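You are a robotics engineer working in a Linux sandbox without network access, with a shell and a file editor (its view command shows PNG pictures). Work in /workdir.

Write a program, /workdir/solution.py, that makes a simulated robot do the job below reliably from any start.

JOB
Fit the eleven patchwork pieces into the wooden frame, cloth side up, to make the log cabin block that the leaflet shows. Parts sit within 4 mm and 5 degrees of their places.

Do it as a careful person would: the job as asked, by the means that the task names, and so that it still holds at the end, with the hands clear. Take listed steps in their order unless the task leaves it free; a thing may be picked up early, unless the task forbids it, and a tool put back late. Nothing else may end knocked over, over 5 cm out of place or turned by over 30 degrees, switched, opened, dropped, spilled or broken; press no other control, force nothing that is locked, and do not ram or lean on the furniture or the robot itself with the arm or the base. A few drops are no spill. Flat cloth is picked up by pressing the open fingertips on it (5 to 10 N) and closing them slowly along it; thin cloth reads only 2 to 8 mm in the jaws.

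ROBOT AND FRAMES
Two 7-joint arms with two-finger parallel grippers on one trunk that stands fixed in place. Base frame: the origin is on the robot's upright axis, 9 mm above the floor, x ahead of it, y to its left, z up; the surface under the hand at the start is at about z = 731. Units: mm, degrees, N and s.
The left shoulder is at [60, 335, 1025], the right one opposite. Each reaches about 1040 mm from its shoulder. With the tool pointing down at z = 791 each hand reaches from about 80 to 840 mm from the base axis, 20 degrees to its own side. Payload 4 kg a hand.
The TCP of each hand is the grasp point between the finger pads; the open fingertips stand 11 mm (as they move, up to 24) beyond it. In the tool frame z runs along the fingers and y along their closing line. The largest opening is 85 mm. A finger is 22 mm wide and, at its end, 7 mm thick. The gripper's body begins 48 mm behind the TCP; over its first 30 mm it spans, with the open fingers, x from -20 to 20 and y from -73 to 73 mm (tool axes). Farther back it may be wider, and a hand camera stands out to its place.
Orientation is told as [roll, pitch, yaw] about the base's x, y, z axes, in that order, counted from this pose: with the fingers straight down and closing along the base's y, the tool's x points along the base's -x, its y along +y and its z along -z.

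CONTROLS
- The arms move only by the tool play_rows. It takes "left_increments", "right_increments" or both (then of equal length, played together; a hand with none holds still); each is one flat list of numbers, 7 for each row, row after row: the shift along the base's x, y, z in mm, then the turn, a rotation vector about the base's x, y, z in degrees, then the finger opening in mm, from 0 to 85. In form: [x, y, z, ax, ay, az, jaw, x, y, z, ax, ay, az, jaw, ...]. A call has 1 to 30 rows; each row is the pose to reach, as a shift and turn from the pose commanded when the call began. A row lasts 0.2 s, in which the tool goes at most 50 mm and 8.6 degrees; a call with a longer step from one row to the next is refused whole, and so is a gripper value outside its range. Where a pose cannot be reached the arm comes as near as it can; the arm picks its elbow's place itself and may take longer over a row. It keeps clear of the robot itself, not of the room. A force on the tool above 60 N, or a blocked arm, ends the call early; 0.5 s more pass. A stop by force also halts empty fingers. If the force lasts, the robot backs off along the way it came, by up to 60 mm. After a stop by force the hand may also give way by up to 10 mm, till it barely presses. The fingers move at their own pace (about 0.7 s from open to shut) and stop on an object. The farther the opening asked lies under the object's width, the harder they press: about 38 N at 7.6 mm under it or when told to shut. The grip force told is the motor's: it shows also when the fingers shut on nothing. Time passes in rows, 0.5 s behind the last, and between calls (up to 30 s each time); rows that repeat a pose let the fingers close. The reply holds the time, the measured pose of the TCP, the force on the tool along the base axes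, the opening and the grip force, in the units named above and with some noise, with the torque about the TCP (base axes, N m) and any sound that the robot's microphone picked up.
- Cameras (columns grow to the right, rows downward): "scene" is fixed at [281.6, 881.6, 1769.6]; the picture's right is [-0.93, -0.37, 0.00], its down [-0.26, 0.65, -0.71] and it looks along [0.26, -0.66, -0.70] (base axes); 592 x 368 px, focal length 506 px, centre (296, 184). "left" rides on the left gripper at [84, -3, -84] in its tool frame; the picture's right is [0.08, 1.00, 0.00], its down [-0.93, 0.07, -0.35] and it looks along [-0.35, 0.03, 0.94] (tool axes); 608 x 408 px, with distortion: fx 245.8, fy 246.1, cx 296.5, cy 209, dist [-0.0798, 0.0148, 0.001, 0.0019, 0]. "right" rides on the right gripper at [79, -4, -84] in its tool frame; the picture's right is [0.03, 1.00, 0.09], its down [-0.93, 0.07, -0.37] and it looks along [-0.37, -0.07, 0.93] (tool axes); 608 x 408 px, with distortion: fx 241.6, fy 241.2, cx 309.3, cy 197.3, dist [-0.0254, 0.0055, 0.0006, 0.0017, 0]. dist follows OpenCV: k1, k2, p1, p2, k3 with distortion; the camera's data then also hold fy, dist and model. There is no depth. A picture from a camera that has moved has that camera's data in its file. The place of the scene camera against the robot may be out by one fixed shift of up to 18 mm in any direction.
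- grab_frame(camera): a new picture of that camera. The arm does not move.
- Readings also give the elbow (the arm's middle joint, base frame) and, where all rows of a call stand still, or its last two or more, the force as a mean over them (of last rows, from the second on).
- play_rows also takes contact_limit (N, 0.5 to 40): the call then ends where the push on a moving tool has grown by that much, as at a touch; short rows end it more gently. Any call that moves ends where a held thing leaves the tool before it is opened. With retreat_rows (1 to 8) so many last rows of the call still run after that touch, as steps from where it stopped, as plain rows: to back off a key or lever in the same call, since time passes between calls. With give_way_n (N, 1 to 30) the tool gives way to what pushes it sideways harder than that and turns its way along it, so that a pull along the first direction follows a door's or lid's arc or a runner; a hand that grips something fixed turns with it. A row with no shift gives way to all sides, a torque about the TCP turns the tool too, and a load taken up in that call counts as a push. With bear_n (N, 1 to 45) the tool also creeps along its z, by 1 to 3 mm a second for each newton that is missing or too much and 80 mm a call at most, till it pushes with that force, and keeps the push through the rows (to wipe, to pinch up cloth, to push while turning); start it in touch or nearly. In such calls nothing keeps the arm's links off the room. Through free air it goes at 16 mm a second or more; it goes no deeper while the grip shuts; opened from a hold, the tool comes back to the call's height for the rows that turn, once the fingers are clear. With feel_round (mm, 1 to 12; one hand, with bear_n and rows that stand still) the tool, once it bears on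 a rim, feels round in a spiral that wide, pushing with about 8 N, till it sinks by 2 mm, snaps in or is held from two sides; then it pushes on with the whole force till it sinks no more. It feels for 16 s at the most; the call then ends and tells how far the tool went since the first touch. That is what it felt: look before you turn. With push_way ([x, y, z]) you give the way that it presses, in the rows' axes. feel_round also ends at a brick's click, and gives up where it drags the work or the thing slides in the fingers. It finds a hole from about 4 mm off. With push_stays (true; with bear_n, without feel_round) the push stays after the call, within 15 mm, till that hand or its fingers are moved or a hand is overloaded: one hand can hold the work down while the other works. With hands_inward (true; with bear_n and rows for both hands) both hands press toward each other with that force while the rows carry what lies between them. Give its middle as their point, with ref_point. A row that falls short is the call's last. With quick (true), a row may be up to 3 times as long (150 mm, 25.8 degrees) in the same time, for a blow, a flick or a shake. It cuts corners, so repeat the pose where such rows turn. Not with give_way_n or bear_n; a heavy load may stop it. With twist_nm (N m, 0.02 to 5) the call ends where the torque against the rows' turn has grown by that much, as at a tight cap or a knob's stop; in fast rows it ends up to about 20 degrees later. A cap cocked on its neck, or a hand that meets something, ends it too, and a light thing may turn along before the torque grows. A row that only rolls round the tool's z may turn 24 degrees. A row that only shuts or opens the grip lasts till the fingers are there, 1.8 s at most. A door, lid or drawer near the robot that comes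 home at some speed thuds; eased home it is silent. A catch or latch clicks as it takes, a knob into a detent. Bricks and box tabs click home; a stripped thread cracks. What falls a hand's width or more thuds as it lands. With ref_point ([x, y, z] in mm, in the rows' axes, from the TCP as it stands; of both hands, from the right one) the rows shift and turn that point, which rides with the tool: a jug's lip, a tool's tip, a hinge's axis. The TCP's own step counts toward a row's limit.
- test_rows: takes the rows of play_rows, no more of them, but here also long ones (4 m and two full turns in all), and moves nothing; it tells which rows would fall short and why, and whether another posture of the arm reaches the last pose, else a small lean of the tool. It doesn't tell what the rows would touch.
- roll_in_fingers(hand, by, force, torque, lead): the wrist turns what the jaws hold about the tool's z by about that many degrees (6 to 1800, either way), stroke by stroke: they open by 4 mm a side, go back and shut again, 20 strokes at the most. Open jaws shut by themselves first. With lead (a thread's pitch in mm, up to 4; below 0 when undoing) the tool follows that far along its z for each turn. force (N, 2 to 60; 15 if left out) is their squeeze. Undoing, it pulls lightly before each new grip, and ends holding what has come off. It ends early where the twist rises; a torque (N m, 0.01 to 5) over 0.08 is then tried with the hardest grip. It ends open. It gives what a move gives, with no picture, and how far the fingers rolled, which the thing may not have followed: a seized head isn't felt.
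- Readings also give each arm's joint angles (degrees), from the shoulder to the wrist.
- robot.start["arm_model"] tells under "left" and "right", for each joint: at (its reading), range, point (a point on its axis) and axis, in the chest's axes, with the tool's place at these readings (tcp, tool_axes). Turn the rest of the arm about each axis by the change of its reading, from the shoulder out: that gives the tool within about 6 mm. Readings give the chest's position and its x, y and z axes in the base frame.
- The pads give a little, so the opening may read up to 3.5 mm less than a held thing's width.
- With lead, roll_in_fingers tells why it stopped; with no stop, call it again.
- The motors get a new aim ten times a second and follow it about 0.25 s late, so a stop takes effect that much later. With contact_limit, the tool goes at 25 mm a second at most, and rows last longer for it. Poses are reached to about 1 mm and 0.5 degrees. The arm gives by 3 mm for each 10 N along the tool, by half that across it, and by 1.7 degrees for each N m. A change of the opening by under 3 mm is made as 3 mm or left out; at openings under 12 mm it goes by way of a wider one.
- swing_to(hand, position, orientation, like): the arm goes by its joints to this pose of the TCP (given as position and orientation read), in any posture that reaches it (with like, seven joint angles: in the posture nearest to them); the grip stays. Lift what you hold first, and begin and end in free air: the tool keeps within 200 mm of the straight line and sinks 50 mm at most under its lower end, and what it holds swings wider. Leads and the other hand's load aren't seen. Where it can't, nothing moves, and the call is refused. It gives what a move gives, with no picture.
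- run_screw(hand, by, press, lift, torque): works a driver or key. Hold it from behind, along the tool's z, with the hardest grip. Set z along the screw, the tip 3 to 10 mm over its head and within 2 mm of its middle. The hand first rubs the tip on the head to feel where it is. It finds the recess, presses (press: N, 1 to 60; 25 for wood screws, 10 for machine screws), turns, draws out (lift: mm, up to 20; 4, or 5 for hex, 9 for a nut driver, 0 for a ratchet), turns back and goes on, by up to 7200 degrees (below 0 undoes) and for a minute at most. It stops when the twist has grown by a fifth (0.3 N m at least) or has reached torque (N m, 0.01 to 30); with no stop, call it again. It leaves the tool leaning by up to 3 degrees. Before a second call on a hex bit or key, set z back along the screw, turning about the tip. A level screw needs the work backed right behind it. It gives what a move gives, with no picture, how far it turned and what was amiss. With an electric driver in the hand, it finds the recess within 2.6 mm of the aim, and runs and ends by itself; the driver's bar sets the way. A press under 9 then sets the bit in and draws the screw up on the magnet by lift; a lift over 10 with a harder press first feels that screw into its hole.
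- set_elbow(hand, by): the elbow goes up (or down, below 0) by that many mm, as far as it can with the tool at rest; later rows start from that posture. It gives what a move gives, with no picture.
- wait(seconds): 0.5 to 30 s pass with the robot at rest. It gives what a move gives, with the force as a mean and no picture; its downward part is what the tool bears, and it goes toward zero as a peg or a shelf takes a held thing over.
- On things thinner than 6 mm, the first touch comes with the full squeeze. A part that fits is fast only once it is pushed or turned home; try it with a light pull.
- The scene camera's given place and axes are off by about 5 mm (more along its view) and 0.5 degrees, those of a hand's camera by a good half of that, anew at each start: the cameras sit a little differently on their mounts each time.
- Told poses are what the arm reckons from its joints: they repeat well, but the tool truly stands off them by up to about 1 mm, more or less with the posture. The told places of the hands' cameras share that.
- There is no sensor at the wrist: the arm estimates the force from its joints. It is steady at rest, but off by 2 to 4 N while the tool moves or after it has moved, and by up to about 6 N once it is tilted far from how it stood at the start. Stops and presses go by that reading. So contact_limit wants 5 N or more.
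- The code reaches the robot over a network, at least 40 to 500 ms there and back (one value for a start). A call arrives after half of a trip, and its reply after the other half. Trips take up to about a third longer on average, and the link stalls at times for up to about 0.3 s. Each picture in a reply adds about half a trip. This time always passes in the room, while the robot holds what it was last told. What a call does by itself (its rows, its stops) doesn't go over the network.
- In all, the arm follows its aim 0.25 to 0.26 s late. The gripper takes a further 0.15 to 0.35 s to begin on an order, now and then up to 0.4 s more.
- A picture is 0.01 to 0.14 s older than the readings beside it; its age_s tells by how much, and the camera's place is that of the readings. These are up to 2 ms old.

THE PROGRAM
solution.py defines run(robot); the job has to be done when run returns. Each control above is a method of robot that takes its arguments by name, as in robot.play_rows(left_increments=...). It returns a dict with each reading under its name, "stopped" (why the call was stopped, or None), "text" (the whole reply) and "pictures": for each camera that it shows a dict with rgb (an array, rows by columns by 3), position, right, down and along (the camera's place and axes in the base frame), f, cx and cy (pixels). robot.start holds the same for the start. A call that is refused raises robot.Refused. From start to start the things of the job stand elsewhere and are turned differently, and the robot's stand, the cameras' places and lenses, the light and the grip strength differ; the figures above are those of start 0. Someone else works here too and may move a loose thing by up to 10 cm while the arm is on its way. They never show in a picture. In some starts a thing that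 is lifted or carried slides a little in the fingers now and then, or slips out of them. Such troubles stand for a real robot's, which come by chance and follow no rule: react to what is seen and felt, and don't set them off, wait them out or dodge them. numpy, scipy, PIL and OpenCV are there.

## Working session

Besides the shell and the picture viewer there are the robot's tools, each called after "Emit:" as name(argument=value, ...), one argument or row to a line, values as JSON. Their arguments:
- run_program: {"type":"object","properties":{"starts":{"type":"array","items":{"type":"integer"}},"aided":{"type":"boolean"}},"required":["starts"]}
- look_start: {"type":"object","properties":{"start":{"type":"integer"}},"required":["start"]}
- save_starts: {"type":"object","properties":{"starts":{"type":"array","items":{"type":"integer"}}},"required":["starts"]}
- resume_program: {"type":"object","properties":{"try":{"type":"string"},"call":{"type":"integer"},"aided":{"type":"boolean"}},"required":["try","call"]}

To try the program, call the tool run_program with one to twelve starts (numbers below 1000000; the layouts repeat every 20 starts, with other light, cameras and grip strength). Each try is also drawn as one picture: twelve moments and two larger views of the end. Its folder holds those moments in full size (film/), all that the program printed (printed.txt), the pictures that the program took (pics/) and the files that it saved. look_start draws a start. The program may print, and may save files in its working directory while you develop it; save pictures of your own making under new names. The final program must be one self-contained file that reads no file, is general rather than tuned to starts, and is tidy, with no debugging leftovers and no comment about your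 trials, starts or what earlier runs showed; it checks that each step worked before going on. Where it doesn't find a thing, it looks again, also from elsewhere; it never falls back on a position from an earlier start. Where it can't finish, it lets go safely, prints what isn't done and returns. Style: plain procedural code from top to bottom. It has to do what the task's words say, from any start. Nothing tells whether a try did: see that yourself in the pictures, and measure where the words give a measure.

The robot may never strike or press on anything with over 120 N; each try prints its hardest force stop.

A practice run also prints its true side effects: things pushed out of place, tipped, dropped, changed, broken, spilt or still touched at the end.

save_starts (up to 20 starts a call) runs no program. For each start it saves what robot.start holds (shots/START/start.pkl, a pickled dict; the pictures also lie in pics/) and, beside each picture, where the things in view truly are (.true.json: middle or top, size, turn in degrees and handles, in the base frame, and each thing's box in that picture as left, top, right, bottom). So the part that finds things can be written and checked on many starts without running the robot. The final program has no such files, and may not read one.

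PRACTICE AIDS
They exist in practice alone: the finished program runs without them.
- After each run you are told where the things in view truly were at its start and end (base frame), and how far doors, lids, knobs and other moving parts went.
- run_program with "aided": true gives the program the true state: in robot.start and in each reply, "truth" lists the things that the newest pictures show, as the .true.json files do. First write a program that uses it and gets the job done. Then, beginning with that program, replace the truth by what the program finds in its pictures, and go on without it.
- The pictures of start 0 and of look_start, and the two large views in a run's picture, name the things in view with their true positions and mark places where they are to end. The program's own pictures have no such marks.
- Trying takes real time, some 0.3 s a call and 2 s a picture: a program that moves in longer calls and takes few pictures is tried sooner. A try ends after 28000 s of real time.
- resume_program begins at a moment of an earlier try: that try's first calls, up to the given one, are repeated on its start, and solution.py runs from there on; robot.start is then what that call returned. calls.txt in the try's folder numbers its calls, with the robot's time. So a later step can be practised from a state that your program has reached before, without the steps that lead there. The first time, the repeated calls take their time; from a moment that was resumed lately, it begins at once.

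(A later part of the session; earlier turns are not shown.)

```bash
cd /workdir && mkdir -p dev && cat > dev/a.py <<'E'
import pickle,json,numpy as np,cv2
for s in range(20):
    T={}
    for c in('scene','left','right'):
        for t in json.load(open(f'shots/{s}/pics/000_{c}.true.json'))['things']: T[t['name']]=t
    d=pickle.load(open(f'shots/{s}/start.pkl','rb'))
    print(s,d['left_position'],d['right_position'],d['left_orientation'],d['right_orientation'],len(T))
    for n,t in T.items(): print('    ',n,t['centre'],t['size'],t['yaw'],t['tilt'],t['foot_top_z'],[k for k in t if k not in('name','centre','size','yaw','tilt','foot_top_z','box')])
for c in('scene','left','right'):
  for k in range(2):
    ims=[pickle.load(open(f'shots/{s}/start.pkl','rb'))['pictures'][c]['rgb'] for s in range(k*9,k*9+9)]
    print([i.shape for i in ims])
    ims=[cv2.resize(i,(608,408)) for i in ims]
    cv2.imwrite(f'dev/m_{c}{k}.png',np.vstack([np.hstack(ims[i*3:i*3+3]) for i in range(3)])[:,:,::-1])
E
python3 dev/a.py
```

```text
0 [528.9, 125.8, 1029.9] [419.6, -188.6, 1078.2] [0.0, 0.0, 0.0] [0.1, -0.1, -0.1] 13
     red patchwork square [557.0, 61.0, 748.0] [32.0, 32.0, 16.0] 172.0 0 [740.0, 756.0] []
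     cream patchwork square [521.0, -110.0, 748.0] [32.0, 32.0, 16.0] -38.0 0 [740.0, 756.0] []
     yellow patchwork strip [805.0, -247.0, 748.0] [64.0, 32.0, 16.0] -133.0 0 [740.0, 756.0] []
     green patchwork strip [873.0, 243.0, 748.0] [64.0, 32.0, 16.0] -72.0 0 [740.0, 756.0] []
     teal patchwork strip [736.0, -294.0, 748.0] [96.0, 32.0, 16.0] 160.0 0 [740.0, 756.0] []
     pink patchwork strip [702.0, 116.0, 748.0] [96.0, 32.0, 16.0] 179.0 0 [740.0, 756.0] []
     white patchwork strip [733.0, 179.0, 748.0] [128.0, 32.0, 16.0] -179.0 0 [740.0, 756.0] []
     blue patchwork strip [578.0, -220.0, 748.0] [128.0, 32.0, 16.0] 147.0 0 [740.0, 756.0] []
     purple patchwork strip [772.0, 309.0, 748.0] [160.0, 32.0, 16.0] 112.0 0 [740.0, 756.0] []
     orange patchwork strip [660.0, -333.0, 748.0] [160.0, 32.0, 16.0] -23.0 0 [740.0, 756.0] []
     beige patchwork strip [644.0, -407.0, 748.0] [192.0, 32.0, 16.0] 151.0 0 [740.0, 756.0] []
     wooden block frame [687.0, -59.0, 747.0] [234.0, 234.0, 14.0] -97.0 0 [740.0, 754.0] []
     red-edged project board [687.0, -59.0, 736.0] [756.0, 326.0, 9.0] -97.0 0 [731.0, 740.0] []
1 [443.1, 315.1, 1049.0] [455.5, -63.5, 1008.2] [0.0, -0.1, 0.1] [0.0, 0.0, 0.1] 13
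     red patchwork square [548.0, 298.0, 758.0] [31.0, 31.0, 16.0] 119.0 0 [750.0, 766.0] []
     cream patchwork square [505.0, -24.0, 758.0] [31.0, 31.0, 16.0] -167.0 0 [750.0, 766.0] []
     yellow patchwork strip [790.0, 240.0, 758.0] [63.0, 31.0, 16.0] 52.0 0 [750.0, 766.0] []
     green patchwork strip [639.0, -266.0, 758.0] [63.0, 31.0, 16.0] -41.0 0 [750.0, 766.0] []
     teal patchwork strip [709.0, 113.0, 758.0] [94.0, 31.0, 16.0] 178.0 0 [750.0, 766.0] []
     pink patchwork strip [766.0, -310.0, 758.0] [94.0, 31.0, 16.0] -74.0 0 [750.0, 766.0] []
     white patchwork strip [672.0, 172.0, 758.0] [126.0, 31.0, 16.0] -173.0 0 [750.0, 766.0] []
     blue patchwork strip [636.0, -421.0, 758.0] [126.0, 31.0, 16.0] -143.0 0 [750.0, 766.0] []
     purple patchwork strip [618.0, -320.0, 758.0] [157.0, 31.0, 16.0] -20.0 0 [750.0, 766.0] []
     orange patchwork strip [466.0, -189.0, 757.0] [157.0, 31.0, 16.0] 129.0 7 [741.0, 772.0] []
     beige patchwork strip [668.0, 318.0, 758.0] [189.0, 31.0, 16.0] -122.0 0 [750.0, 766.0] []
     wooden block frame [655.0, -52.0, 757.0] [230.0, 230.0, 14.0] -94.0 0 [750.0, 764.0] []
     red-edged project board [655.0, -52.0, 746.0] [756.0, 326.0, 9.0] -94.0 0 [741.0, 750.0] []
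2 [376.4, -1.8, 1055.7] [430.3, -548.6, 1094.6] [0.0, 0.0, 0.0] [0.1, 0.0, -0.1] 12
     red patchwork square [532.0, -344.0, 757.0] [31.0, 31.0, 16.0] -137.0 0 [749.0, 764.0] []
     cream patchwork square [587.0, 37.0, 757.0] [31.0, 31.0, 16.0] -129.0 0 [749.0, 764.0] []
     yellow patchwork strip [670.0, -285.0, 757.0] [63.0, 31.0, 16.0] 22.0 0 [749.0, 764.0] []
     green patchwork strip [720.0, 176.0, 757.0] [63.0, 31.0, 16.0] -23.0 0 [749.0, 764.0] []
     teal patchwork strip [765.0, -314.0, 757.0] [94.0, 31.0, 16.0] -164.0 0 [749.0, 764.0] []
     pink patchwork strip [839.0, 121.0, 757.0] [94.0, 31.0, 16.0] -151.0 0 [749.0, 764.0] []
     white patchwork strip [544.0, -251.0, 757.0] [126.0, 31.0, 16.0] 49.0 0 [749.0, 764.0] []
     blue patchwork strip [881.0, 249.0, 757.0] [126.0, 31.0, 16.0] -85.0 0 [749.0, 764.0] []
     purple patchwork strip [692.0, -382.0, 757.0] [157.0, 31.0, 16.0] 1.0 0 [749.0, 764.0] []
     orange patchwork strip [722.0, 225.0, 757.0] [157.0, 31.0, 16.0] 161.0 0 [749.0, 764.0] []
     beige patchwork strip [759.0, -483.0, 756.0] [189.0, 31.0, 16.0] 26.0 7 [739.0, 772.0] []
     pattern binder [828.0, -627.0, 911.0] [83.0, 274.0, 343.0] -91.0 0 [740.0, 1083.0] []
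3 [476.5, 394.0, 1065.3] [372.6, -45.5, 1036.6] [0.0, 0.0, -0.1] [-0.1, 0.0, 0.0] 13
     red patchwork square [520.0, 150.0, 763.0] [32.0, 32.0, 16.0] 178.0 0 [755.0, 771.0] []
     cream patchwork square [504.0, -145.0, 763.0] [32.0, 32.0, 16.0] -108.0 0 [755.0, 771.0] []
     yellow patchwork strip [792.0, 335.0, 760.0] [64.0, 32.0, 16.0] 108.0 17 [745.0, 775.0] []
     green patchwork strip [678.0, -166.0, 763.0] [64.0, 32.0, 16.0] -137.0 0 [755.0, 771.0] []
     teal patchwork strip [765.0, 172.0, 763.0] [96.0, 32.0, 16.0] 102.0 0 [755.0, 771.0] []
     pink patchwork strip [777.0, -294.0, 763.0] [96.0, 32.0, 16.0] 8.0 0 [755.0, 771.0] []
     white patchwork strip [622.0, 244.0, 763.0] [128.0, 32.0, 16.0] 45.0 0 [755.0, 771.0] []
     blue patchwork strip [548.0, -238.0, 763.0] [128.0, 32.0, 16.0] -173.0 0 [755.0, 771.0] []
     purple patchwork strip [600.0, 359.0, 763.0] [161.0, 32.0, 16.0] 5.0 0 [755.0, 771.0] []
     orange patchwork strip [658.0, -273.0, 763.0] [161.0, 32.0, 16.0] 14.0 0 [755.0, 771.0] []
     beige patchwork strip [643.0, -340.0, 763.0] [193.0, 32.0, 16.0] -176.0 0 [755.0, 771.0] []
     wooden block frame [625.0, 3.0, 762.0] [235.0, 235.0, 14.0] -89.0 0 [755.0, 769.0] []
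     red-edged project board [625.0, 3.0, 750.0] [756.0, 326.0, 9.0] -89.0 0 [746.0, 755.0] []
4 [482.5, 251.0, 1054.4] [427.9, -167.5, 1084.6] [0.0, -0.1, 0.0] [0.1, 0.0, -0.1] 13
     red patchwork square [545.0, 295.0, 748.0] [30.0, 30.0, 15.0] 126.0 0 [741.0, 756.0] []
     cream patchwork square [556.0, -39.0, 746.0] [30.0, 30.0, 15.0] -120.0 20 [731.0, 760.0] []
     yellow patchwork strip [730.0, 429.0, 748.0] [60.0, 30.0, 15.0] -63.0 0 [741.0, 756.0] []
     green patchwork strip [862.0, -37.0, 748.0] [60.0, 30.0, 15.0] 147.0 0 [741.0, 756.0] []
     teal patchwork strip [826.0, -92.0, 748.0] [91.0, 30.0, 15.0] -6.0 0 [741.0, 756.0] []
     pink patchwork strip [754.0, 289.0, 748.0] [91.0, 30.0, 15.0] 38.0 0 [741.0, 756.0] []
     white patchwork strip [632.0, -169.0, 748.0] [121.0, 30.0, 15.0] 87.0 0 [741.0, 756.0] []
     blue patchwork strip [711.0, 349.0, 748.0] [121.0, 30.0, 15.0] -175.0 0 [741.0, 756.0] []
     purple patchwork strip [764.0, -149.0, 748.0] [151.0, 30.0, 15.0] -4.0 0 [741.0, 756.0] []
     orange patchwork strip [731.0, 504.0, 747.0] [151.0, 30.0, 15.0] -2.0 17 [731.0, 762.0] []
     beige patchwork strip [779.0, -268.0, 747.0] [182.0, 30.0, 15.0] -153.0 10 [732.0, 762.0] []
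     wooden block frame [710.0, 113.0, 747.0] [221.0, 221.0, 13.0] -82.0 0 [741.0, 754.0] []
     red-edged project board [710.0, 113.0, 736.0] [756.0, 326.0, 9.0] -82.0 0 [732.0, 741.0] []
5 [487.8, 239.9, 1010.0] [403.9, -218.6, 1092.3] [-0.1, 0.0, 0.1] [0.1, 0.0, 0.1] 13
     red patchwork square [522.0, 26.0, 758.0] [31.0, 31.0, 16.0] -58.0 0 [750.0, 766.0] []
     cream patchwork square [597.0, -215.0, 758.0] [31.0, 31.0, 16.0] 47.0 0 [750.0, 766.0] []
     yellow patchwork strip [808.0, 260.0, 758.0] [62.0, 31.0, 16.0] -104.0 0 [750.0, 766.0] []
     green patchwork strip [733.0, -198.0, 758.0] [62.0, 31.0, 16.0] -15.0 0 [750.0, 766.0] []
     teal patchwork strip [733.0, 139.0, 758.0] [93.0, 31.0, 16.0] -166.0 0 [750.0, 766.0] []
     pink patchwork strip [782.0, -250.0, 758.0] [93.0, 31.0, 16.0] -161.0 0 [750.0, 766.0] []
     white patchwork strip [668.0, 174.0, 758.0] [124.0, 31.0, 16.0] -146.0 0 [750.0, 766.0] []
     blue patchwork strip [553.0, -318.0, 758.0] [124.0, 31.0, 16.0] -83.0 0 [750.0, 766.0] []
     purple patchwork strip [740.0, -330.0, 758.0] [155.0, 31.0, 16.0] 6.0 0 [750.0, 766.0] []
     orange patchwork strip [685.0, 323.0, 758.0] [155.0, 31.0, 16.0] 157.0 0 [750.0, 766.0] []
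     beige patchwork strip [740.0, -408.0, 758.0] [186.0, 31.0, 16.0] 3.0 0 [750.0, 766.0] []
     wooden block frame [682.0, -47.0, 757.0] [226.0, 226.0, 14.0] -84.0 0 [750.0, 764.0] []
     red-edged project board [682.0, -47.0, 745.0] [756.0, 326.0, 9.0] -84.0 0 [741.0, 750.0] []
6 [490.3, 237.1, 1043.5] [513.2, -179.4, 987.1] [-0.1, -0.1, 0.2] [0.0, 0.0, 0.0] 13
     red patchwork square [539.0, 159.0, 751.0] [33.0, 33.0, 17.0] -39.0 0 [742.0, 759.0] []
     cream patchwork square [541.0, 101.0, 751.0] [33.0, 33.0, 17.0] -80.0 0 [742.0, 759.0] []
     yellow patchwork strip [812.0, 254.0, 751.0] [67.0, 33.0, 17.0] 157.0 0 [742.0, 759.0] []
     green patchwork strip [624.0, -251.0, 751.0] [67.0, 33.0, 17.0] -132.0 0 [742.0, 759.0] []
     teal patchwork strip [682.0, 110.0, 751.0] [100.0, 33.0, 17.0] -159.0 0 [742.0, 759.0] []
     pink patchwork strip [804.0, -308.0, 751.0] [100.0, 33.0, 17.0] 75.0 0 [742.0, 759.0] []
     white patchwork strip [549.0, -282.0, 751.0] [134.0, 33.0, 17.0] -96.0 0 [742.0, 759.0] []
     blue patchwork strip [701.0, 172.0, 751.0] [134.0, 33.0, 17.0] -4.0 0 [742.0, 759.0] []
     purple patchwork strip [629.0, 234.0, 751.0] [167.0, 33.0, 17.0] -10.0 0 [742.0, 759.0] []
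     orange patchwork strip [674.0, -330.0, 751.0] [167.0, 33.0, 17.0] 8.0 0 [742.0, 759.0] []
     beige patchwork strip [679.0, -421.0, 751.0] [201.0, 33.0, 17.0] 175.0 0 [742.0, 759.0] []
     wooden block frame [668.0, -59.0, 749.0] [245.0, 245.0, 15.0] -93.0 0 [742.0, 757.0] []
     red-edged project board [668.0, -59.0, 738.0] [756.0, 326.0, 9.0] -93.0 0 [733.0, 742.0] []
7 [478.4, 257.5, 1092.7] [510.7, -185.5, 1011.7] [0.0, 0.0, 0.0] [0.0, 0.0, -0.1] 13
     red patchwork square [510.0, 118.0, 762.0] [31.0, 31.0, 16.0] 34.0 0 [754.0, 770.0] []
     cream patchwork square [526.0, 288.0, 762.0] [31.0, 31.0, 16.0] -104.0 0 [754.0, 770.0] []
     yellow patchwork strip [741.0, -116.0, 762.0] [63.0, 31.0, 16.0] -22.0 0 [754.0, 770.0] []
     green patchwork strip [813.0, 379.0, 762.0] [63.0, 31.0, 16.0] 4.0 0 [754.0, 770.0] []
     teal patchwork strip [728.0, 217.0, 762.0] [94.0, 31.0, 16.0] -172.0 0 [754.0, 770.0] []
     pink patchwork strip [848.0, -204.0, 759.0] [94.0, 31.0, 16.0] 86.0 21 [744.0, 773.0] []
     white patchwork strip [646.0, 353.0, 762.0] [126.0, 31.0, 16.0] 4.0 0 [754.0, 770.0] []
     blue patchwork strip [538.0, -179.0, 762.0] [126.0, 31.0, 16.0] 90.0 0 [754.0, 770.0] []
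     purple patchwork strip [697.0, -194.0, 762.0] [158.0, 31.0, 16.0] -37.0 0 [754.0, 770.0] []
     orange patchwork strip [825.0, 459.0, 758.0] [158.0, 31.0, 16.0] 151.0 26 [744.0, 772.0] []
     beige patchwork strip [654.0, -325.0, 760.0] [189.0, 31.0, 16.0] 163.0 9 [745.0, 775.0] []
     wooden block frame [669.0, 68.0, 761.0] [230.0, 230.0, 14.0] -89.0 0 [754.0, 768.0] []
     red-edged project board [669.0, 68.0, 749.0] [756.0, 326.0, 9.0] -89.0 0 [745.0, 754.0] []
8 [505.7, 198.5, 985.6] [498.9, -215.5, 1003.1] [0.0, 0.0, 0.0] [0.1, -0.1, 0.0] 14
     red patchwork square [486.0, 233.0, 753.0] [31.0, 31.0, 16.0] -51.0 0 [745.0, 760.0] []
     cream patchwork square [482.0, 31.0, 753.0] [31.0, 31.0, 16.0] -44.0 0 [745.0, 760.0] []
     yellow patchwork strip [642.0, -130.0, 753.0] [62.0, 31.0, 16.0] -126.0 0 [745.0, 760.0] []
     green patchwork strip [771.0, 364.0, 753.0] [62.0, 31.0, 16.0] 34.0 0 [745.0, 760.0] []
     teal patchwork strip [784.0, 207.0, 753.0] [92.0, 31.0, 16.0] 96.0 0 [745.0, 760.0] []
     pink patchwork strip [721.0, -159.0, 753.0] [92.0, 31.0, 16.0] 161.0 0 [745.0, 760.0] []
     white patchwork strip [506.0, -174.0, 753.0] [123.0, 31.0, 16.0] 35.0 0 [745.0, 760.0] []
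     blue patchwork strip [661.0, 272.0, 753.0] [123.0, 31.0, 16.0] -168.0 0 [745.0, 760.0] []
     purple patchwork strip [664.0, -228.0, 753.0] [154.0, 31.0, 16.0] -17.0 0 [745.0, 760.0] []
     orange patchwork strip [655.0, 362.0, 753.0] [154.0, 31.0, 16.0] 22.0 0 [745.0, 760.0] []
     beige patchwork strip [697.0, -289.0, 753.0] [185.0, 31.0, 16.0] -15.0 0 [745.0, 760.0] []
     wooden block frame [643.0, 67.0, 752.0] [225.0, 225.0, 14.0] -91.0 0 [745.0, 759.0] []
     red-edged project board [643.0, 67.0, 740.0] [756.0, 326.0, 9.0] -91.0 0 [736.0, 745.0] []
     pattern binder [824.0, -450.0, 889.0] [77.0, 305.0, 306.0] -88.0 0 [736.0, 1042.0] []
9 [542.7, 312.9, 1000.5] [512.0, -180.1, 1013.3] [-0.1, 0.0, -0.1] [0.1, 0.1, 0.1] 13
     red patchwork square [496.0, 228.0, 755.0] [34.0, 34.0, 17.0] -130.0 0 [746.0, 763.0] []
     cream patchwork square [503.0, 5.0, 755.0] [34.0, 34.0, 17.0] -109.0 0 [746.0, 763.0] []
     yellow patchwork strip [800.0, 335.0, 755.0] [68.0, 34.0, 17.0] 0.0 0 [746.0, 763.0] []
     green patchwork strip [637.0, -97.0, 755.0] [68.0, 34.0, 17.0] 12.0 0 [746.0, 763.0] []
     teal patchwork strip [618.0, 233.0, 755.0] [102.0, 34.0, 17.0] -164.0 0 [746.0, 763.0] []
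     pink patchwork strip [756.0, -133.0, 755.0] [102.0, 34.0, 17.0] -170.0 0 [746.0, 763.0] []
     white patchwork strip [495.0, -204.0, 755.0] [136.0, 34.0, 17.0] 161.0 0 [746.0, 763.0] []
     blue patchwork strip [680.0, 358.0, 755.0] [136.0, 34.0, 17.0] 157.0 0 [746.0, 763.0] []
     purple patchwork strip [685.0, -195.0, 755.0] [170.0, 34.0, 17.0] 177.0 0 [746.0, 763.0] []
     orange patchwork strip [727.0, 442.0, 755.0] [170.0, 34.0, 17.0] 16.0 0 [746.0, 763.0] []
     beige patchwork strip [758.0, -289.0, 755.0] [204.0, 34.0, 17.0] -39.0 0 [746.0, 763.0] []
     wooden block frame [648.0, 76.0, 754.0] [249.0, 249.0, 15.0] -88.0 0 [746.0, 761.0] []
     red-edged project board [648.0, 76.0, 742.0] [756.0, 326.0, 9.0] -88.0 0 [737.0, 746.0] []
10 [474.4, 265.5, 1028.5] [448.1, -103.1, 1053.4] [0.0, 0.0, 0.0] [0.1, 0.0, 0.0] 13
     red patchwork square [551.0, 214.0, 750.0] [30.0, 30.0, 15.0] -150.0 0 [742.0, 757.0] []
     cream patchwork square [476.0, -146.0, 745.0] [30.0, 30.0, 15.0] 84.0 23 [733.0, 758.0] []
     yellow patchwork strip [686.0, 388.0, 745.0] [60.0, 30.0, 15.0] 10.0 20 [733.0, 757.0] []
     green patchwork strip [622.0, -190.0, 750.0] [60.0, 30.0, 15.0] 49.0 0 [742.0, 757.0] []
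     teal patchwork strip [726.0, -233.0, 750.0] [90.0, 30.0, 15.0] -25.0 0 [742.0, 757.0] []
     pink patchwork strip [781.0, 173.0, 750.0] [90.0, 30.0, 15.0] 134.0 0 [742.0, 757.0] []
     white patchwork strip [663.0, 238.0, 750.0] [120.0, 30.0, 15.0] -116.0 0 [742.0, 757.0] []
     blue patchwork strip [561.0, -258.0, 750.0] [120.0, 30.0, 15.0] -70.0 0 [742.0, 757.0] []
     purple patchwork strip [613.0, 303.0, 750.0] [150.0, 30.0, 15.0] -91.0 0 [742.0, 757.0] []
     orange patchwork strip [694.0, -300.0, 750.0] [150.0, 30.0, 15.0] 177.0 0 [742.0, 757.0] []
     beige patchwork strip [702.0, -357.0, 750.0] [180.0, 30.0, 15.0] -6.0 0 [742.0, 757.0] []
     wooden block frame [648.0, -11.0, 749.0] [218.0, 218.0, 13.0] -88.0 0 [742.0, 755.0] []
     red-edged project board [648.0, -11.0, 738.0] [756.0, 326.0, 9.0] -88.0 0 [733.0, 742.0] []
11 [503.6, 204.4, 1028.0] [481.2, -252.6, 1061.3] [-0.1, -0.1, 0.0] [0.0, 0.0, 0.0] 13
     red patchwork square [489.0, 81.0, 757.0] [34.0, 34.0, 17.0] 82.0 0 [748.0, 766.0] []
     cream patchwork square [534.0, -228.0, 757.0] [34.0, 34.0, 17.0] -89.0 0 [748.0, 766.0] []
     yellow patchwork strip [797.0, 205.0, 756.0] [68.0, 34.0, 17.0] 127.0 15 [739.0, 773.0] []
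     green patchwork strip [731.0, -240.0, 757.0] [68.0, 34.0, 17.0] -5.0 0 [748.0, 766.0] []
     teal patchwork strip [733.0, -299.0, 757.0] [102.0, 34.0, 17.0] -21.0 0 [748.0, 766.0] []
     pink patchwork strip [607.0, 95.0, 757.0] [102.0, 34.0, 17.0] -170.0 0 [748.0, 766.0] []
     white patchwork strip [631.0, 328.0, 754.0] [137.0, 34.0, 17.0] -64.0 6 [739.0, 770.0] []
     blue patchwork strip [512.0, -324.0, 757.0] [137.0, 34.0, 17.0] 133.0 0 [748.0, 766.0] []
     purple patchwork strip [577.0, 238.0, 757.0] [171.0, 34.0, 17.0] 159.0 0 [748.0, 766.0] []
     orange patchwork strip [684.0, -350.0, 757.0] [171.0, 34.0, 17.0] -14.0 0 [748.0, 766.0] []
     beige patchwork strip [660.0, -424.0, 757.0] [205.0, 34.0, 17.0] -178.0 0 [748.0, 766.0] []
     wooden block frame [633.0, -75.0, 756.0] [250.0, 250.0, 15.0] -89.0 0 [748.0, 763.0] []
     red-edged project board [633.0, -75.0, 744.0] [756.0, 326.0, 9.0] -89.0 0 [739.0, 748.0] []
12 [472.4, 268.6, 1047.7] [532.1, -113.0, 1000.2] [0.0, 0.0, 0.0] [0.0, -0.1, 0.0] 13
     red patchwork square [571.0, 332.0, 751.0] [31.0, 31.0, 16.0] 179.0 0 [743.0, 759.0] []
     cream patchwork square [494.0, -96.0, 751.0] [31.0, 31.0, 16.0] -33.0 0 [743.0, 759.0] []
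     yellow patchwork strip [775.0, 300.0, 751.0] [62.0, 31.0, 16.0] 90.0 0 [743.0, 759.0] []
     green patchwork strip [627.0, -194.0, 751.0] [62.0, 31.0, 16.0] -143.0 0 [743.0, 759.0] []
     teal patchwork strip [786.0, 182.0, 751.0] [93.0, 31.0, 16.0] 35.0 0 [743.0, 759.0] []
     pink patchwork strip [733.0, -251.0, 751.0] [93.0, 31.0, 16.0] 171.0 0 [743.0, 759.0] []
     white patchwork strip [657.0, 194.0, 751.0] [124.0, 31.0, 16.0] -167.0 0 [743.0, 759.0] []
     blue patchwork strip [522.0, -245.0, 751.0] [124.0, 31.0, 16.0] 72.0 0 [743.0, 759.0] []
     purple patchwork strip [596.0, 273.0, 751.0] [155.0, 31.0, 16.0] 27.0 0 [743.0, 759.0] []
     orange patchwork strip [674.0, -324.0, 751.0] [155.0, 31.0, 16.0] 16.0 0 [743.0, 759.0] []
     beige patchwork strip [752.0, -378.0, 751.0] [186.0, 31.0, 16.0] -2.0 0 [743.0, 759.0] []
     wooden block frame [650.0, -19.0, 750.0] [226.0, 226.0, 14.0] -90.0 0 [743.0, 757.0] []
     red-edged project board [650.0, -19.0, 739.0] [756.0, 326.0, 9.0] -90.0 0 [734.0, 743.0] []
13 [551.1, 386.0, 1004.7] [451.9, -84.1, 1083.4] [-0.1, 0.0, 0.0] [0.0, 0.0, 0.0] 13
     red patchwork square [552.0, 252.0, 753.0] [32.0, 32.0, 16.0] -23.0 0 [745.0, 761.0] []
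     cream patchwork square [511.0, -57.0, 753.0] [32.0, 32.0, 16.0] -178.0 0 [745.0, 761.0] []
     yellow patchwork strip [825.0, 31.0, 753.0] [64.0, 32.0, 16.0] -63.0 0 [745.0, 761.0] []
     green patchwork strip [747.0, 304.0, 753.0] [64.0, 32.0, 16.0] 6.0 0 [745.0, 761.0] []
     teal patchwork strip [782.0, 189.0, 753.0] [97.0, 32.0, 16.0] 82.0 0 [745.0, 761.0] []
     pink patchwork strip [747.0, -231.0, 753.0] [97.0, 32.0, 16.0] -148.0 0 [745.0, 761.0] []
     white patchwork strip [678.0, 221.0, 753.0] [129.0, 32.0, 16.0] 2.0 0 [745.0, 761.0] []
     blue patchwork strip [509.0, -260.0, 753.0] [129.0, 32.0, 16.0] 34.0 0 [745.0, 761.0] []
     purple patchwork strip [689.0, 343.0, 753.0] [162.0, 32.0, 16.0] -173.0 0 [745.0, 761.0] []
     orange patchwork strip [689.0, -307.0, 753.0] [162.0, 32.0, 16.0] 137.0 0 [745.0, 761.0] []
     beige patchwork strip [650.0, -381.0, 753.0] [194.0, 32.0, 16.0] 128.0 0 [745.0, 761.0] []
     wooden block frame [664.0, -12.0, 752.0] [236.0, 236.0, 14.0] -88.0 0 [745.0, 759.0] []
     red-edged project board [664.0, -12.0, 740.0] [756.0, 326.0, 9.0] -88.0 0 [736.0, 745.0] []
14 [432.2, 156.9, 1059.0] [496.2, -221.5, 1016.8] [0.0, 0.0, 0.0] [0.0, -0.1, -0.1] 13
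     red patchwork square [540.0, -85.0, 763.0] [31.0, 31.0, 16.0] -142.0 0 [755.0, 771.0] []
     cream patchwork square [529.0, -360.0, 763.0] [31.0, 31.0, 16.0] 7.0 0 [755.0, 771.0] []
     yellow patchwork strip [871.0, 123.0, 762.0] [62.0, 31.0, 16.0] 1.0 16 [745.0, 779.0] []
     green patchwork strip [686.0, -272.0, 763.0] [62.0, 31.0, 16.0] -166.0 0 [755.0, 771.0] []
     teal patchwork strip [721.0, 52.0, 763.0] [94.0, 31.0, 16.0] 17.0 0 [755.0, 771.0] []
     pink patchwork strip [762.0, -336.0, 763.0] [94.0, 31.0, 16.0] 150.0 0 [755.0, 771.0] []
     white patchwork strip [772.0, 219.0, 763.0] [125.0, 31.0, 16.0] -177.0 0 [755.0, 771.0] []
     blue patchwork strip [603.0, -329.0, 763.0] [125.0, 31.0, 16.0] 163.0 0 [755.0, 771.0] []
     purple patchwork strip [672.0, 146.0, 763.0] [157.0, 31.0, 16.0] 156.0 0 [755.0, 771.0] []
     orange patchwork strip [722.0, -417.0, 763.0] [157.0, 31.0, 16.0] -3.0 0 [755.0, 771.0] []
     beige patchwork strip [712.0, -494.0, 763.0] [188.0, 31.0, 16.0] -163.0 0 [755.0, 771.0] []
     wooden block frame [695.0, -119.0, 762.0] [229.0, 229.0, 14.0] -92.0 0 [755.0, 769.0] []
     red-edged project board [695.0, -119.0, 750.0] [756.0, 326.0, 9.0] -92.0 0 [746.0, 755.0] []
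15 [474.6, 264.2, 1095.8] [427.6, -169.1, 1075.8] [0.0, 0.0, -0.1] [0.0, 0.0, 0.0] 13
     red patchwork square [482.0, 230.0, 765.0] [31.0, 31.0, 16.0] 137.0 0 [757.0, 773.0] []
     cream patchwork square [477.0, -86.0, 756.0] [31.0, 31.0, 16.0] -83.0 0 [748.0, 764.0] []
     yellow patchwork strip [643.0, 170.0, 765.0] [62.0, 31.0, 16.0] 171.0 0 [757.0, 773.0] []
     green patchwork strip [557.0, 360.0, 765.0] [62.0, 31.0, 16.0] -170.0 0 [757.0, 773.0] []
     teal patchwork strip [756.0, -180.0, 765.0] [93.0, 31.0, 16.0] -165.0 0 [757.0, 773.0] []
     pink patchwork strip [799.0, 133.0, 765.0] [93.0, 31.0, 16.0] -96.0 0 [757.0, 773.0] []
     white patchwork strip [728.0, 376.0, 765.0] [124.0, 31.0, 16.0] -149.0 0 [757.0, 773.0] []
     blue patchwork strip [605.0, -188.0, 765.0] [124.0, 31.0, 16.0] 153.0 0 [757.0, 773.0] []
     purple patchwork strip [696.0, 271.0, 765.0] [155.0, 31.0, 16.0] 138.0 0 [757.0, 773.0] []
     orange patchwork strip [673.0, -277.0, 765.0] [155.0, 31.0, 16.0] 14.0 0 [757.0, 773.0] []
     beige patchwork strip [716.0, -355.0, 765.0] [186.0, 31.0, 16.0] 169.0 0 [757.0, 773.0] []
     wooden block frame [651.0, 13.0, 764.0] [227.0, 227.0, 14.0] -86.0 0 [757.0, 771.0] []
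     red-edged project board [651.0, 13.0, 753.0] [756.0, 326.0, 9.0] -86.0 0 [748.0, 757.0] []
16 [537.6, 384.7, 1011.0] [449.7, -96.5, 1043.1] [0.0, 0.0, 0.0] [0.0, 0.0, 0.0] 13
     red patchwork square [572.0, -49.0, 765.0] [32.0, 32.0, 16.0] 150.0 0 [756.0, 773.0] []
     cream patchwork square [559.0, 17.0, 765.0] [32.0, 32.0, 16.0] 145.0 0 [756.0, 773.0] []
     yellow patchwork strip [773.0, 394.0, 765.0] [65.0, 32.0, 16.0] -85.0 0 [756.0, 773.0] []
     green patchwork strip [816.0, -36.0, 765.0] [65.0, 32.0, 16.0] -7.0 0 [756.0, 773.0] []
     teal patchwork strip [781.0, 310.0, 765.0] [98.0, 32.0, 16.0] -166.0 0 [756.0, 773.0] []
     pink patchwork strip [826.0, -98.0, 765.0] [98.0, 32.0, 16.0] 6.0 0 [756.0, 773.0] []
     white patchwork strip [643.0, 362.0, 765.0] [130.0, 32.0, 16.0] 177.0 0 [756.0, 773.0] []
     blue patchwork strip [582.0, -158.0, 765.0] [130.0, 32.0, 16.0] 112.0 0 [756.0, 773.0] []
     purple patchwork strip [592.0, 445.0, 765.0] [163.0, 32.0, 16.0] 37.0 0 [756.0, 773.0] []
     orange patchwork strip [763.0, -178.0, 765.0] [163.0, 32.0, 16.0] 176.0 0 [756.0, 773.0] []
     beige patchwork strip [785.0, -246.0, 765.0] [196.0, 32.0, 16.0] -157.0 0 [756.0, 773.0] []
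     wooden block frame [690.0, 117.0, 764.0] [238.0, 238.0, 14.0] -80.0 0 [756.0, 771.0] []
     red-edged project board [690.0, 117.0, 752.0] [756.0, 326.0, 9.0] -80.0 0 [747.0, 756.0] []
17 [503.7, 204.5, 994.7] [478.8, -256.8, 1057.1] [0.0, -0.1, 0.0] [0.1, -0.1, 0.0] 13
     red patchwork square [571.0, 116.0, 751.0] [33.0, 33.0, 17.0] -48.0 0 [743.0, 760.0] []
     cream patchwork square [532.0, 10.0, 751.0] [33.0, 33.0, 17.0] 27.0 0 [743.0, 760.0] []
     yellow patchwork strip [708.0, 311.0, 751.0] [67.0, 33.0, 17.0] 6.0 0 [743.0, 760.0] []
     green patchwork strip [665.0, -280.0, 751.0] [67.0, 33.0, 17.0] -91.0 0 [743.0, 760.0] []
     teal patchwork strip [836.0, -38.0, 751.0] [100.0, 33.0, 17.0] -100.0 0 [743.0, 760.0] []
     pink patchwork strip [777.0, -295.0, 751.0] [100.0, 33.0, 17.0] -178.0 0 [743.0, 760.0] []
     white patchwork strip [669.0, 158.0, 751.0] [134.0, 33.0, 17.0] 178.0 0 [743.0, 760.0] []
     blue patchwork strip [496.0, -265.0, 749.0] [134.0, 33.0, 17.0] 91.0 21 [733.0, 765.0] []
     purple patchwork strip [673.0, -355.0, 751.0] [167.0, 33.0, 17.0] 166.0 0 [743.0, 760.0] []
     orange patchwork strip [752.0, 245.0, 751.0] [167.0, 33.0, 17.0] -170.0 0 [743.0, 760.0] []
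     beige patchwork strip [642.0, -434.0, 751.0] [201.0, 33.0, 17.0] -174.0 0 [743.0, 760.0] []
     wooden block frame [681.0, -64.0, 750.0] [244.0, 244.0, 15.0] -94.0 0 [743.0, 758.0] []
     red-edged project board [681.0, -64.0, 738.0] [756.0, 326.0, 9.0] -94.0 0 [734.0, 743.0] []
18 [433.9, 152.1, 1073.2] [516.4, -326.4, 992.3] [0.0, 0.0, 0.0] [0.0, 0.0, 0.0] 13
     red patchwork square [548.0, -180.0, 751.0] [32.0, 32.0, 16.0] 128.0 0 [743.0, 759.0] []
     cream patchwork square [540.0, 302.0, 751.0] [32.0, 32.0, 16.0] -84.0 0 [743.0, 759.0] []
     yellow patchwork strip [834.0, -105.0, 751.0] [65.0, 32.0, 16.0] -80.0 0 [743.0, 759.0] []
     green patchwork strip [780.0, 330.0, 751.0] [65.0, 32.0, 16.0] -100.0 0 [743.0, 759.0] []
     teal patchwork strip [777.0, -229.0, 751.0] [97.0, 32.0, 16.0] -178.0 0 [743.0, 759.0] []
     pink patchwork strip [667.0, 136.0, 751.0] [97.0, 32.0, 16.0] 36.0 0 [743.0, 759.0] []
     white patchwork strip [669.0, 207.0, 751.0] [130.0, 32.0, 16.0] 23.0 0 [743.0, 759.0] []
     blue patchwork strip [562.0, -276.0, 751.0] [130.0, 32.0, 16.0] -12.0 0 [743.0, 759.0] []
     purple patchwork strip [610.0, 324.0, 751.0] [162.0, 32.0, 16.0] 133.0 0 [743.0, 759.0] []
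     orange patchwork strip [742.0, -306.0, 751.0] [162.0, 32.0, 16.0] -176.0 0 [743.0, 759.0] []
     beige patchwork strip [736.0, -358.0, 751.0] [195.0, 32.0, 16.0] -172.0 0 [743.0, 759.0] []
     wooden block frame [684.0, -22.0, 750.0] [237.0, 237.0, 14.0] -84.0 0 [743.0, 757.0] []
     red-edged project board [684.0, -22.0, 738.0] [756.0, 326.0, 9.0] -84.0 0 [734.0, 743.0] []
19 [467.1, 278.2, 1077.5] [451.5, -86.6, 1035.1] [0.0, -0.1, 0.1] [0.0, 0.0, 0.1] 13
     red patchwork square [584.0, 433.0, 765.0] [34.0, 34.0, 17.0] 167.0 0 [756.0, 774.0] []
     cream patchwork square [552.0, 95.0, 765.0] [34.0, 34.0, 17.0] -27.0 0 [756.0, 774.0] []
     yellow patchwork strip [676.0, 446.0, 765.0] [68.0, 34.0, 17.0] -79.0 0 [756.0, 774.0] []
     green patchwork strip [795.0, -62.0, 765.0] [68.0, 34.0, 17.0] 7.0 0 [756.0, 774.0] []
     teal patchwork strip [839.0, -145.0, 765.0] [102.0, 34.0, 17.0] -23.0 0 [756.0, 774.0] []
     pink patchwork strip [725.0, 246.0, 765.0] [102.0, 34.0, 17.0] 7.0 0 [756.0, 774.0] []
     white patchwork strip [684.0, 321.0, 765.0] [136.0, 34.0, 17.0] 179.0 0 [756.0, 774.0] []
     blue patchwork strip [638.0, -229.0, 765.0] [136.0, 34.0, 17.0] 80.0 0 [756.0, 774.0] []
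     purple patchwork strip [720.0, -137.0, 765.0] [170.0, 34.0, 17.0] 133.0 0 [756.0, 774.0] []
     orange patchwork strip [624.0, 373.0, 765.0] [170.0, 34.0, 17.0] 176.0 0 [756.0, 774.0] []
     beige patchwork strip [771.0, -268.0, 765.0] [204.0, 34.0, 17.0] -172.0 0 [756.0, 774.0] []
     wooden block frame [712.0, 85.0, 764.0] [248.0, 248.0, 15.0] -83.0 0 [756.0, 772.0] []
     red-edged project board [712.0, 85.0, 752.0] [756.0, 326.0, 9.0] -83.0 0 [747.0, 756.0] []
[(368, 592, 3), (368, 592, 3), (368, 592, 3), (368, 592, 3), (368, 592, 3), (368, 592, 3), (368, 592, 3), (368, 592, 3), (368, 592, 3)]
[(368, 592, 3), (368, 592, 3), (368, 592, 3), (368, 592, 3), (368, 592, 3), (368, 592, 3), (368, 592, 3), (368, 592, 3), (368, 592, 3)]
[(408, 608, 3), (408, 608, 3), (408, 608, 3), (408, 608, 3), (408, 608, 3), (408, 608, 3), (408, 608, 3), (408, 608, 3), (408, 608, 3)]
[(408, 608, 3), (408, 608, 3), (408, 608, 3), (408, 608, 3), (408, 608, 3), (408, 608, 3), (408, 608, 3), (408, 608, 3), (408, 608, 3)]
[(408, 608, 3), (408, 608, 3), (408, 608, 3), (408, 608, 3), (408, 608, 3), (408, 608, 3), (408, 608, 3), (408, 608, 3), (408, 608, 3)]
[(408, 608, 3), (408, 608, 3), (408, 608, 3), (408, 608, 3), (408, 608, 3), (408, 608, 3), (408, 608, 3), (408, 608, 3), (408, 608, 3)]
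```

View /workdir/dev/m_scene0.png

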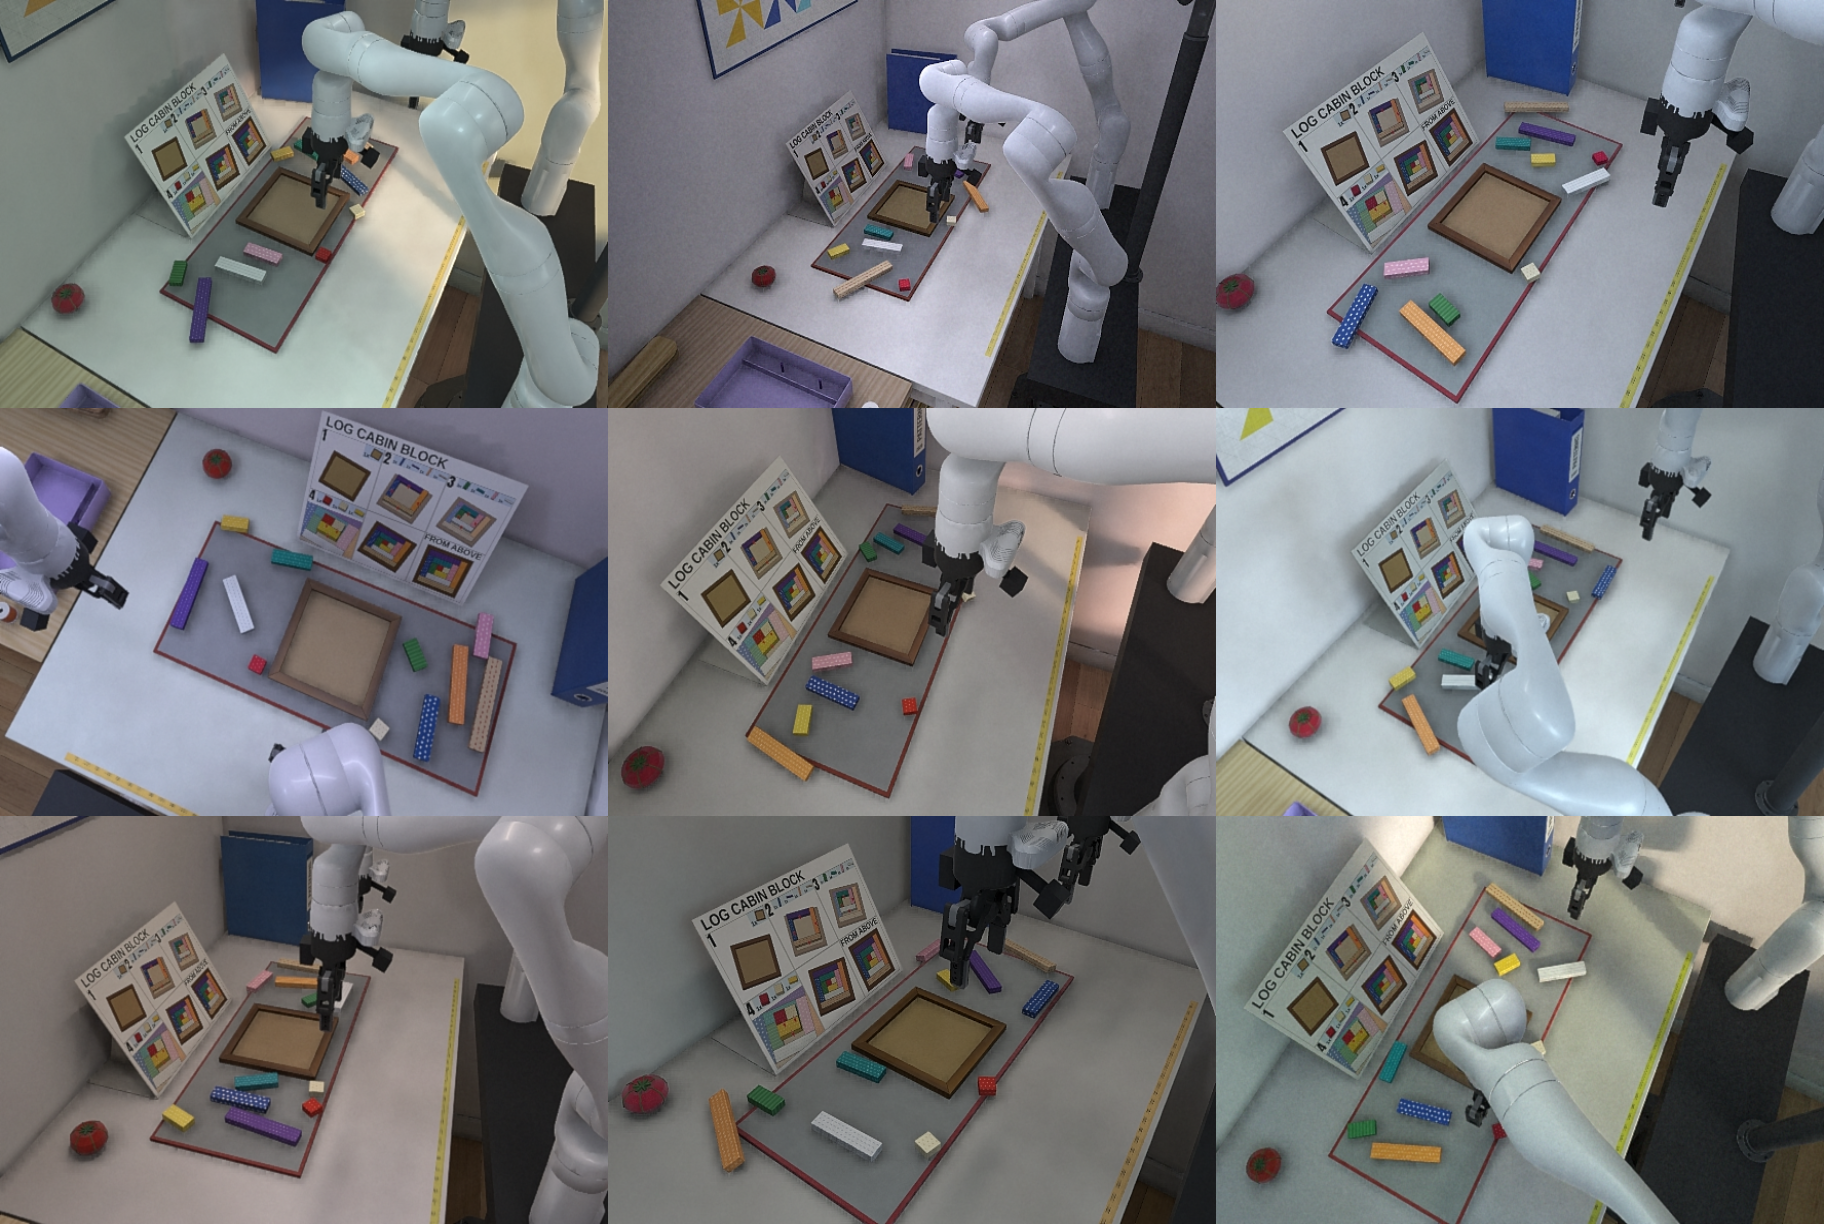

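View /workdir/dev/m_left0.png

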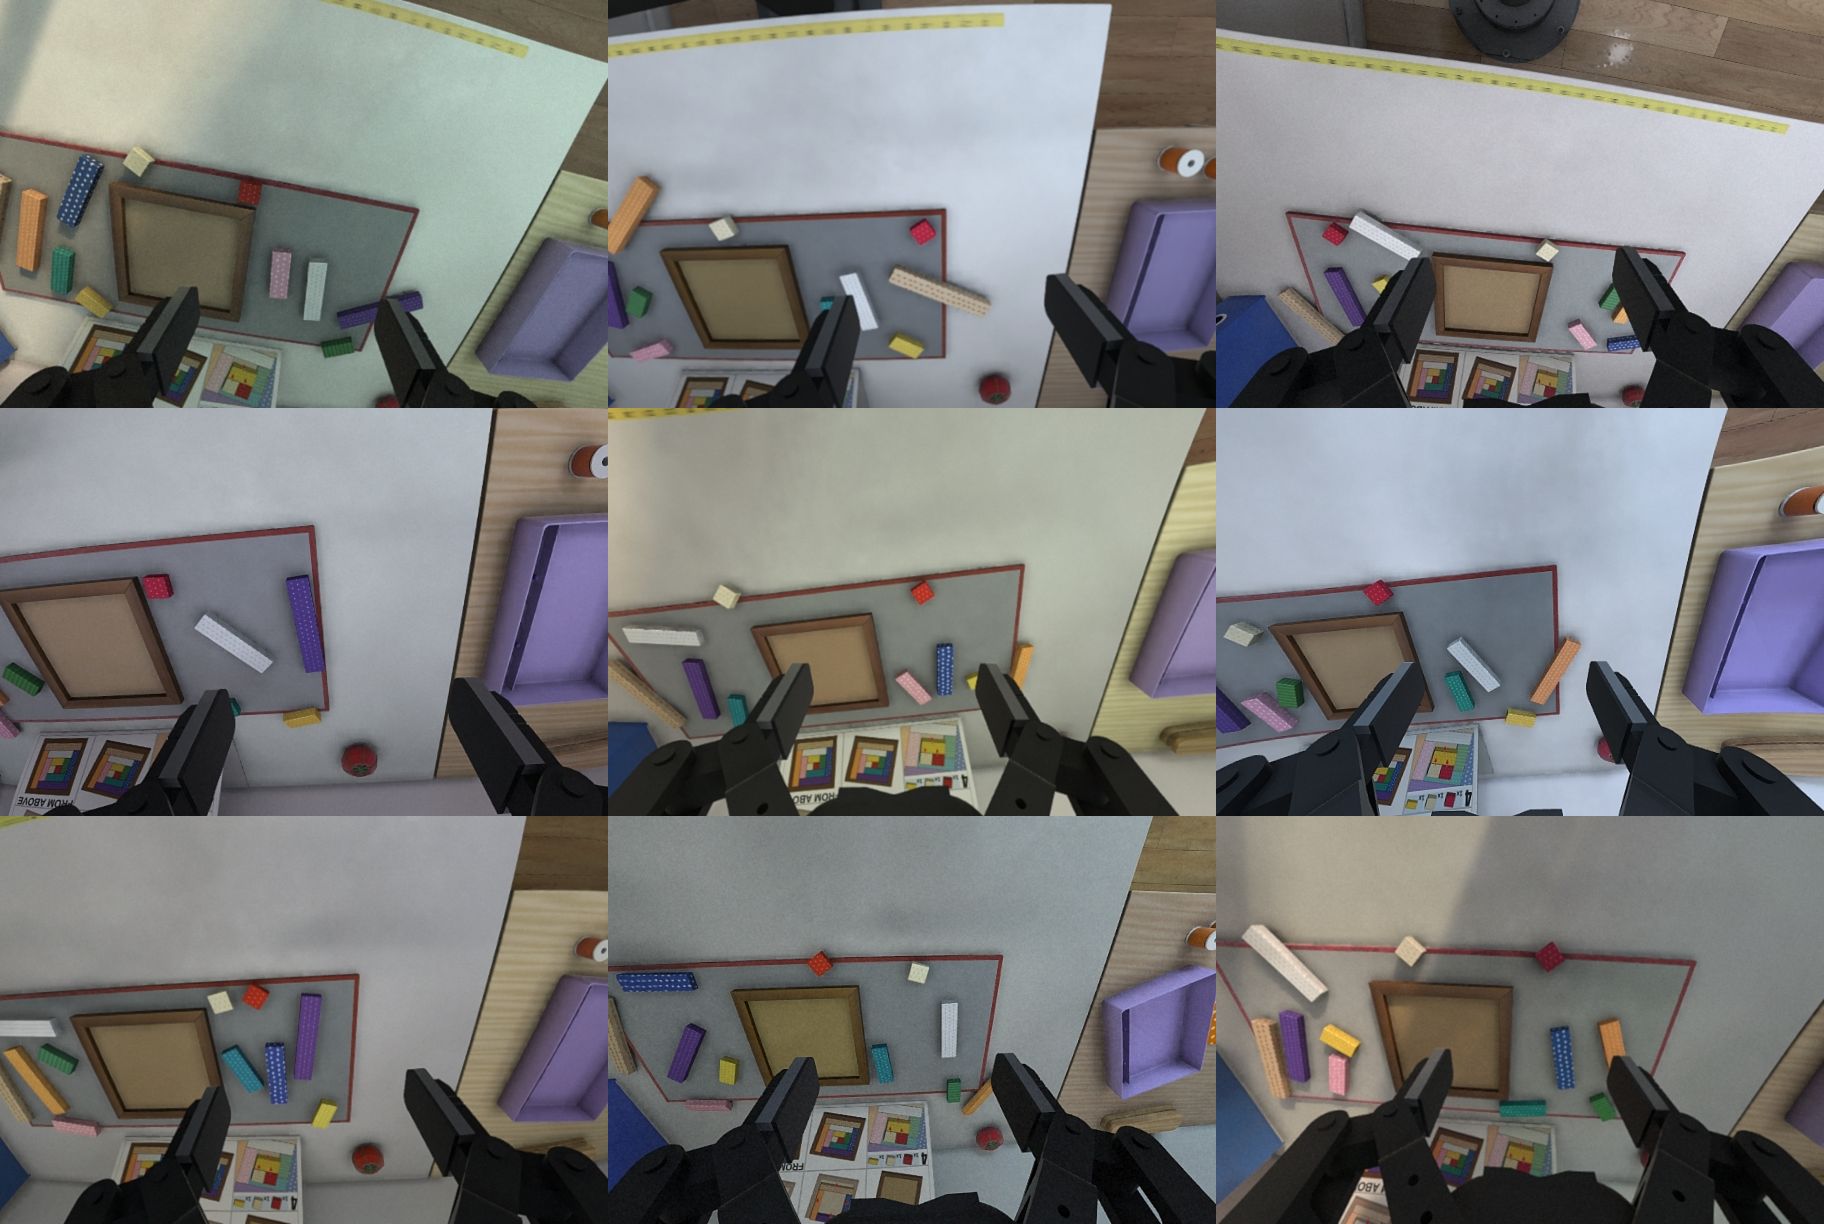

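```bash
cd /workdir && cat > dev/base.py <<'E'
import numpy as np, cv2, pickle
from scipy.spatial.transform import Rotation as Rot
R0=np.diag([-1.,1.,-1.])
S={}
def rot(rpy): return Rot.from_euler('xyz',rpy,degrees=True).as_matrix()@R0
def init(robot):
    S['robot']=robot; S['last']=robot.start; S['n']=0
    for h in('left','right'):
        S[h]=[np.array(robot.start[h+'_position']),rot(robot.start[h+'_orientation']),85.]
def move(h,p,R=None,jaw=None,step=40,hold=0,**kw):
    p0,Ra,j=S[h]
    R=Ra if R is None else R; jaw=j if jaw is None else jaw
    d=np.array(p,float)-p0; w=Rot.from_matrix(R@Ra.T).as_rotvec(degrees=True)
    n=max(1,int(np.ceil(max(np.linalg.norm(d)/step,np.linalg.norm(w)/8))))
    rows=[]
    for i in list(range(1,n+1))+[n]*hold: rows+=[*(d*i/n),*(w*i/n),jaw]
    r=S['robot'].play_rows(**{h+'_increments':[float(x) for x in rows]},**kw)
    S[h]=[np.array(p,float),R,jaw]; S['last']=r
    print('move',h,np.round(p,1),'->',r[h+'_position'],r[h+'_orientation'],r['stopped'],r['time'],list(r['pictures']))
    return r
def snap(c,name):
    r=S['robot'].grab_frame(camera=c)
    pickle.dump(r,open(name+'.pkl','wb'))
    return r
E
cat dev/base.py > solution.py; cat >> solution.py <<'E'
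def run(robot):
    init(robot)
    print(robot.start['truth'])
    T={t['name']:t for t in (robot.start['truth'] if isinstance(robot.start['truth'],list) else robot.start['truth']['things'])}
    f=np.array(T['wooden block frame']['centre'])
    r=move('right',[400,-450,1080])
    print(r['text'])
    for i,(dx,dy,z,pit) in enumerate([(30,0,200,-35),(130,100,130,-35),(130,0,130,-35),(130,-100,130,-35),(170,-100,230,-35),(170,0,230,-35),(170,100,230,-35)]):
        move('left',f+[dx,dy-20,z],rot([0,pit,0]))
        r=snap('left',f'leaf{i}')
    print(r['text'])
    move('left',f+[0,0,150],rot([0,0,0])); snap('left','fr0')
    move('left',f+[0,0,80],rot([0,0,0])); snap('left','fr1')
    r=move('left',f+[0,0,80],rot([0,0,0]),jaw=0,hold=4); snap('left','fr2')
    print(r['text'])
E
```

```text
(no output)
```

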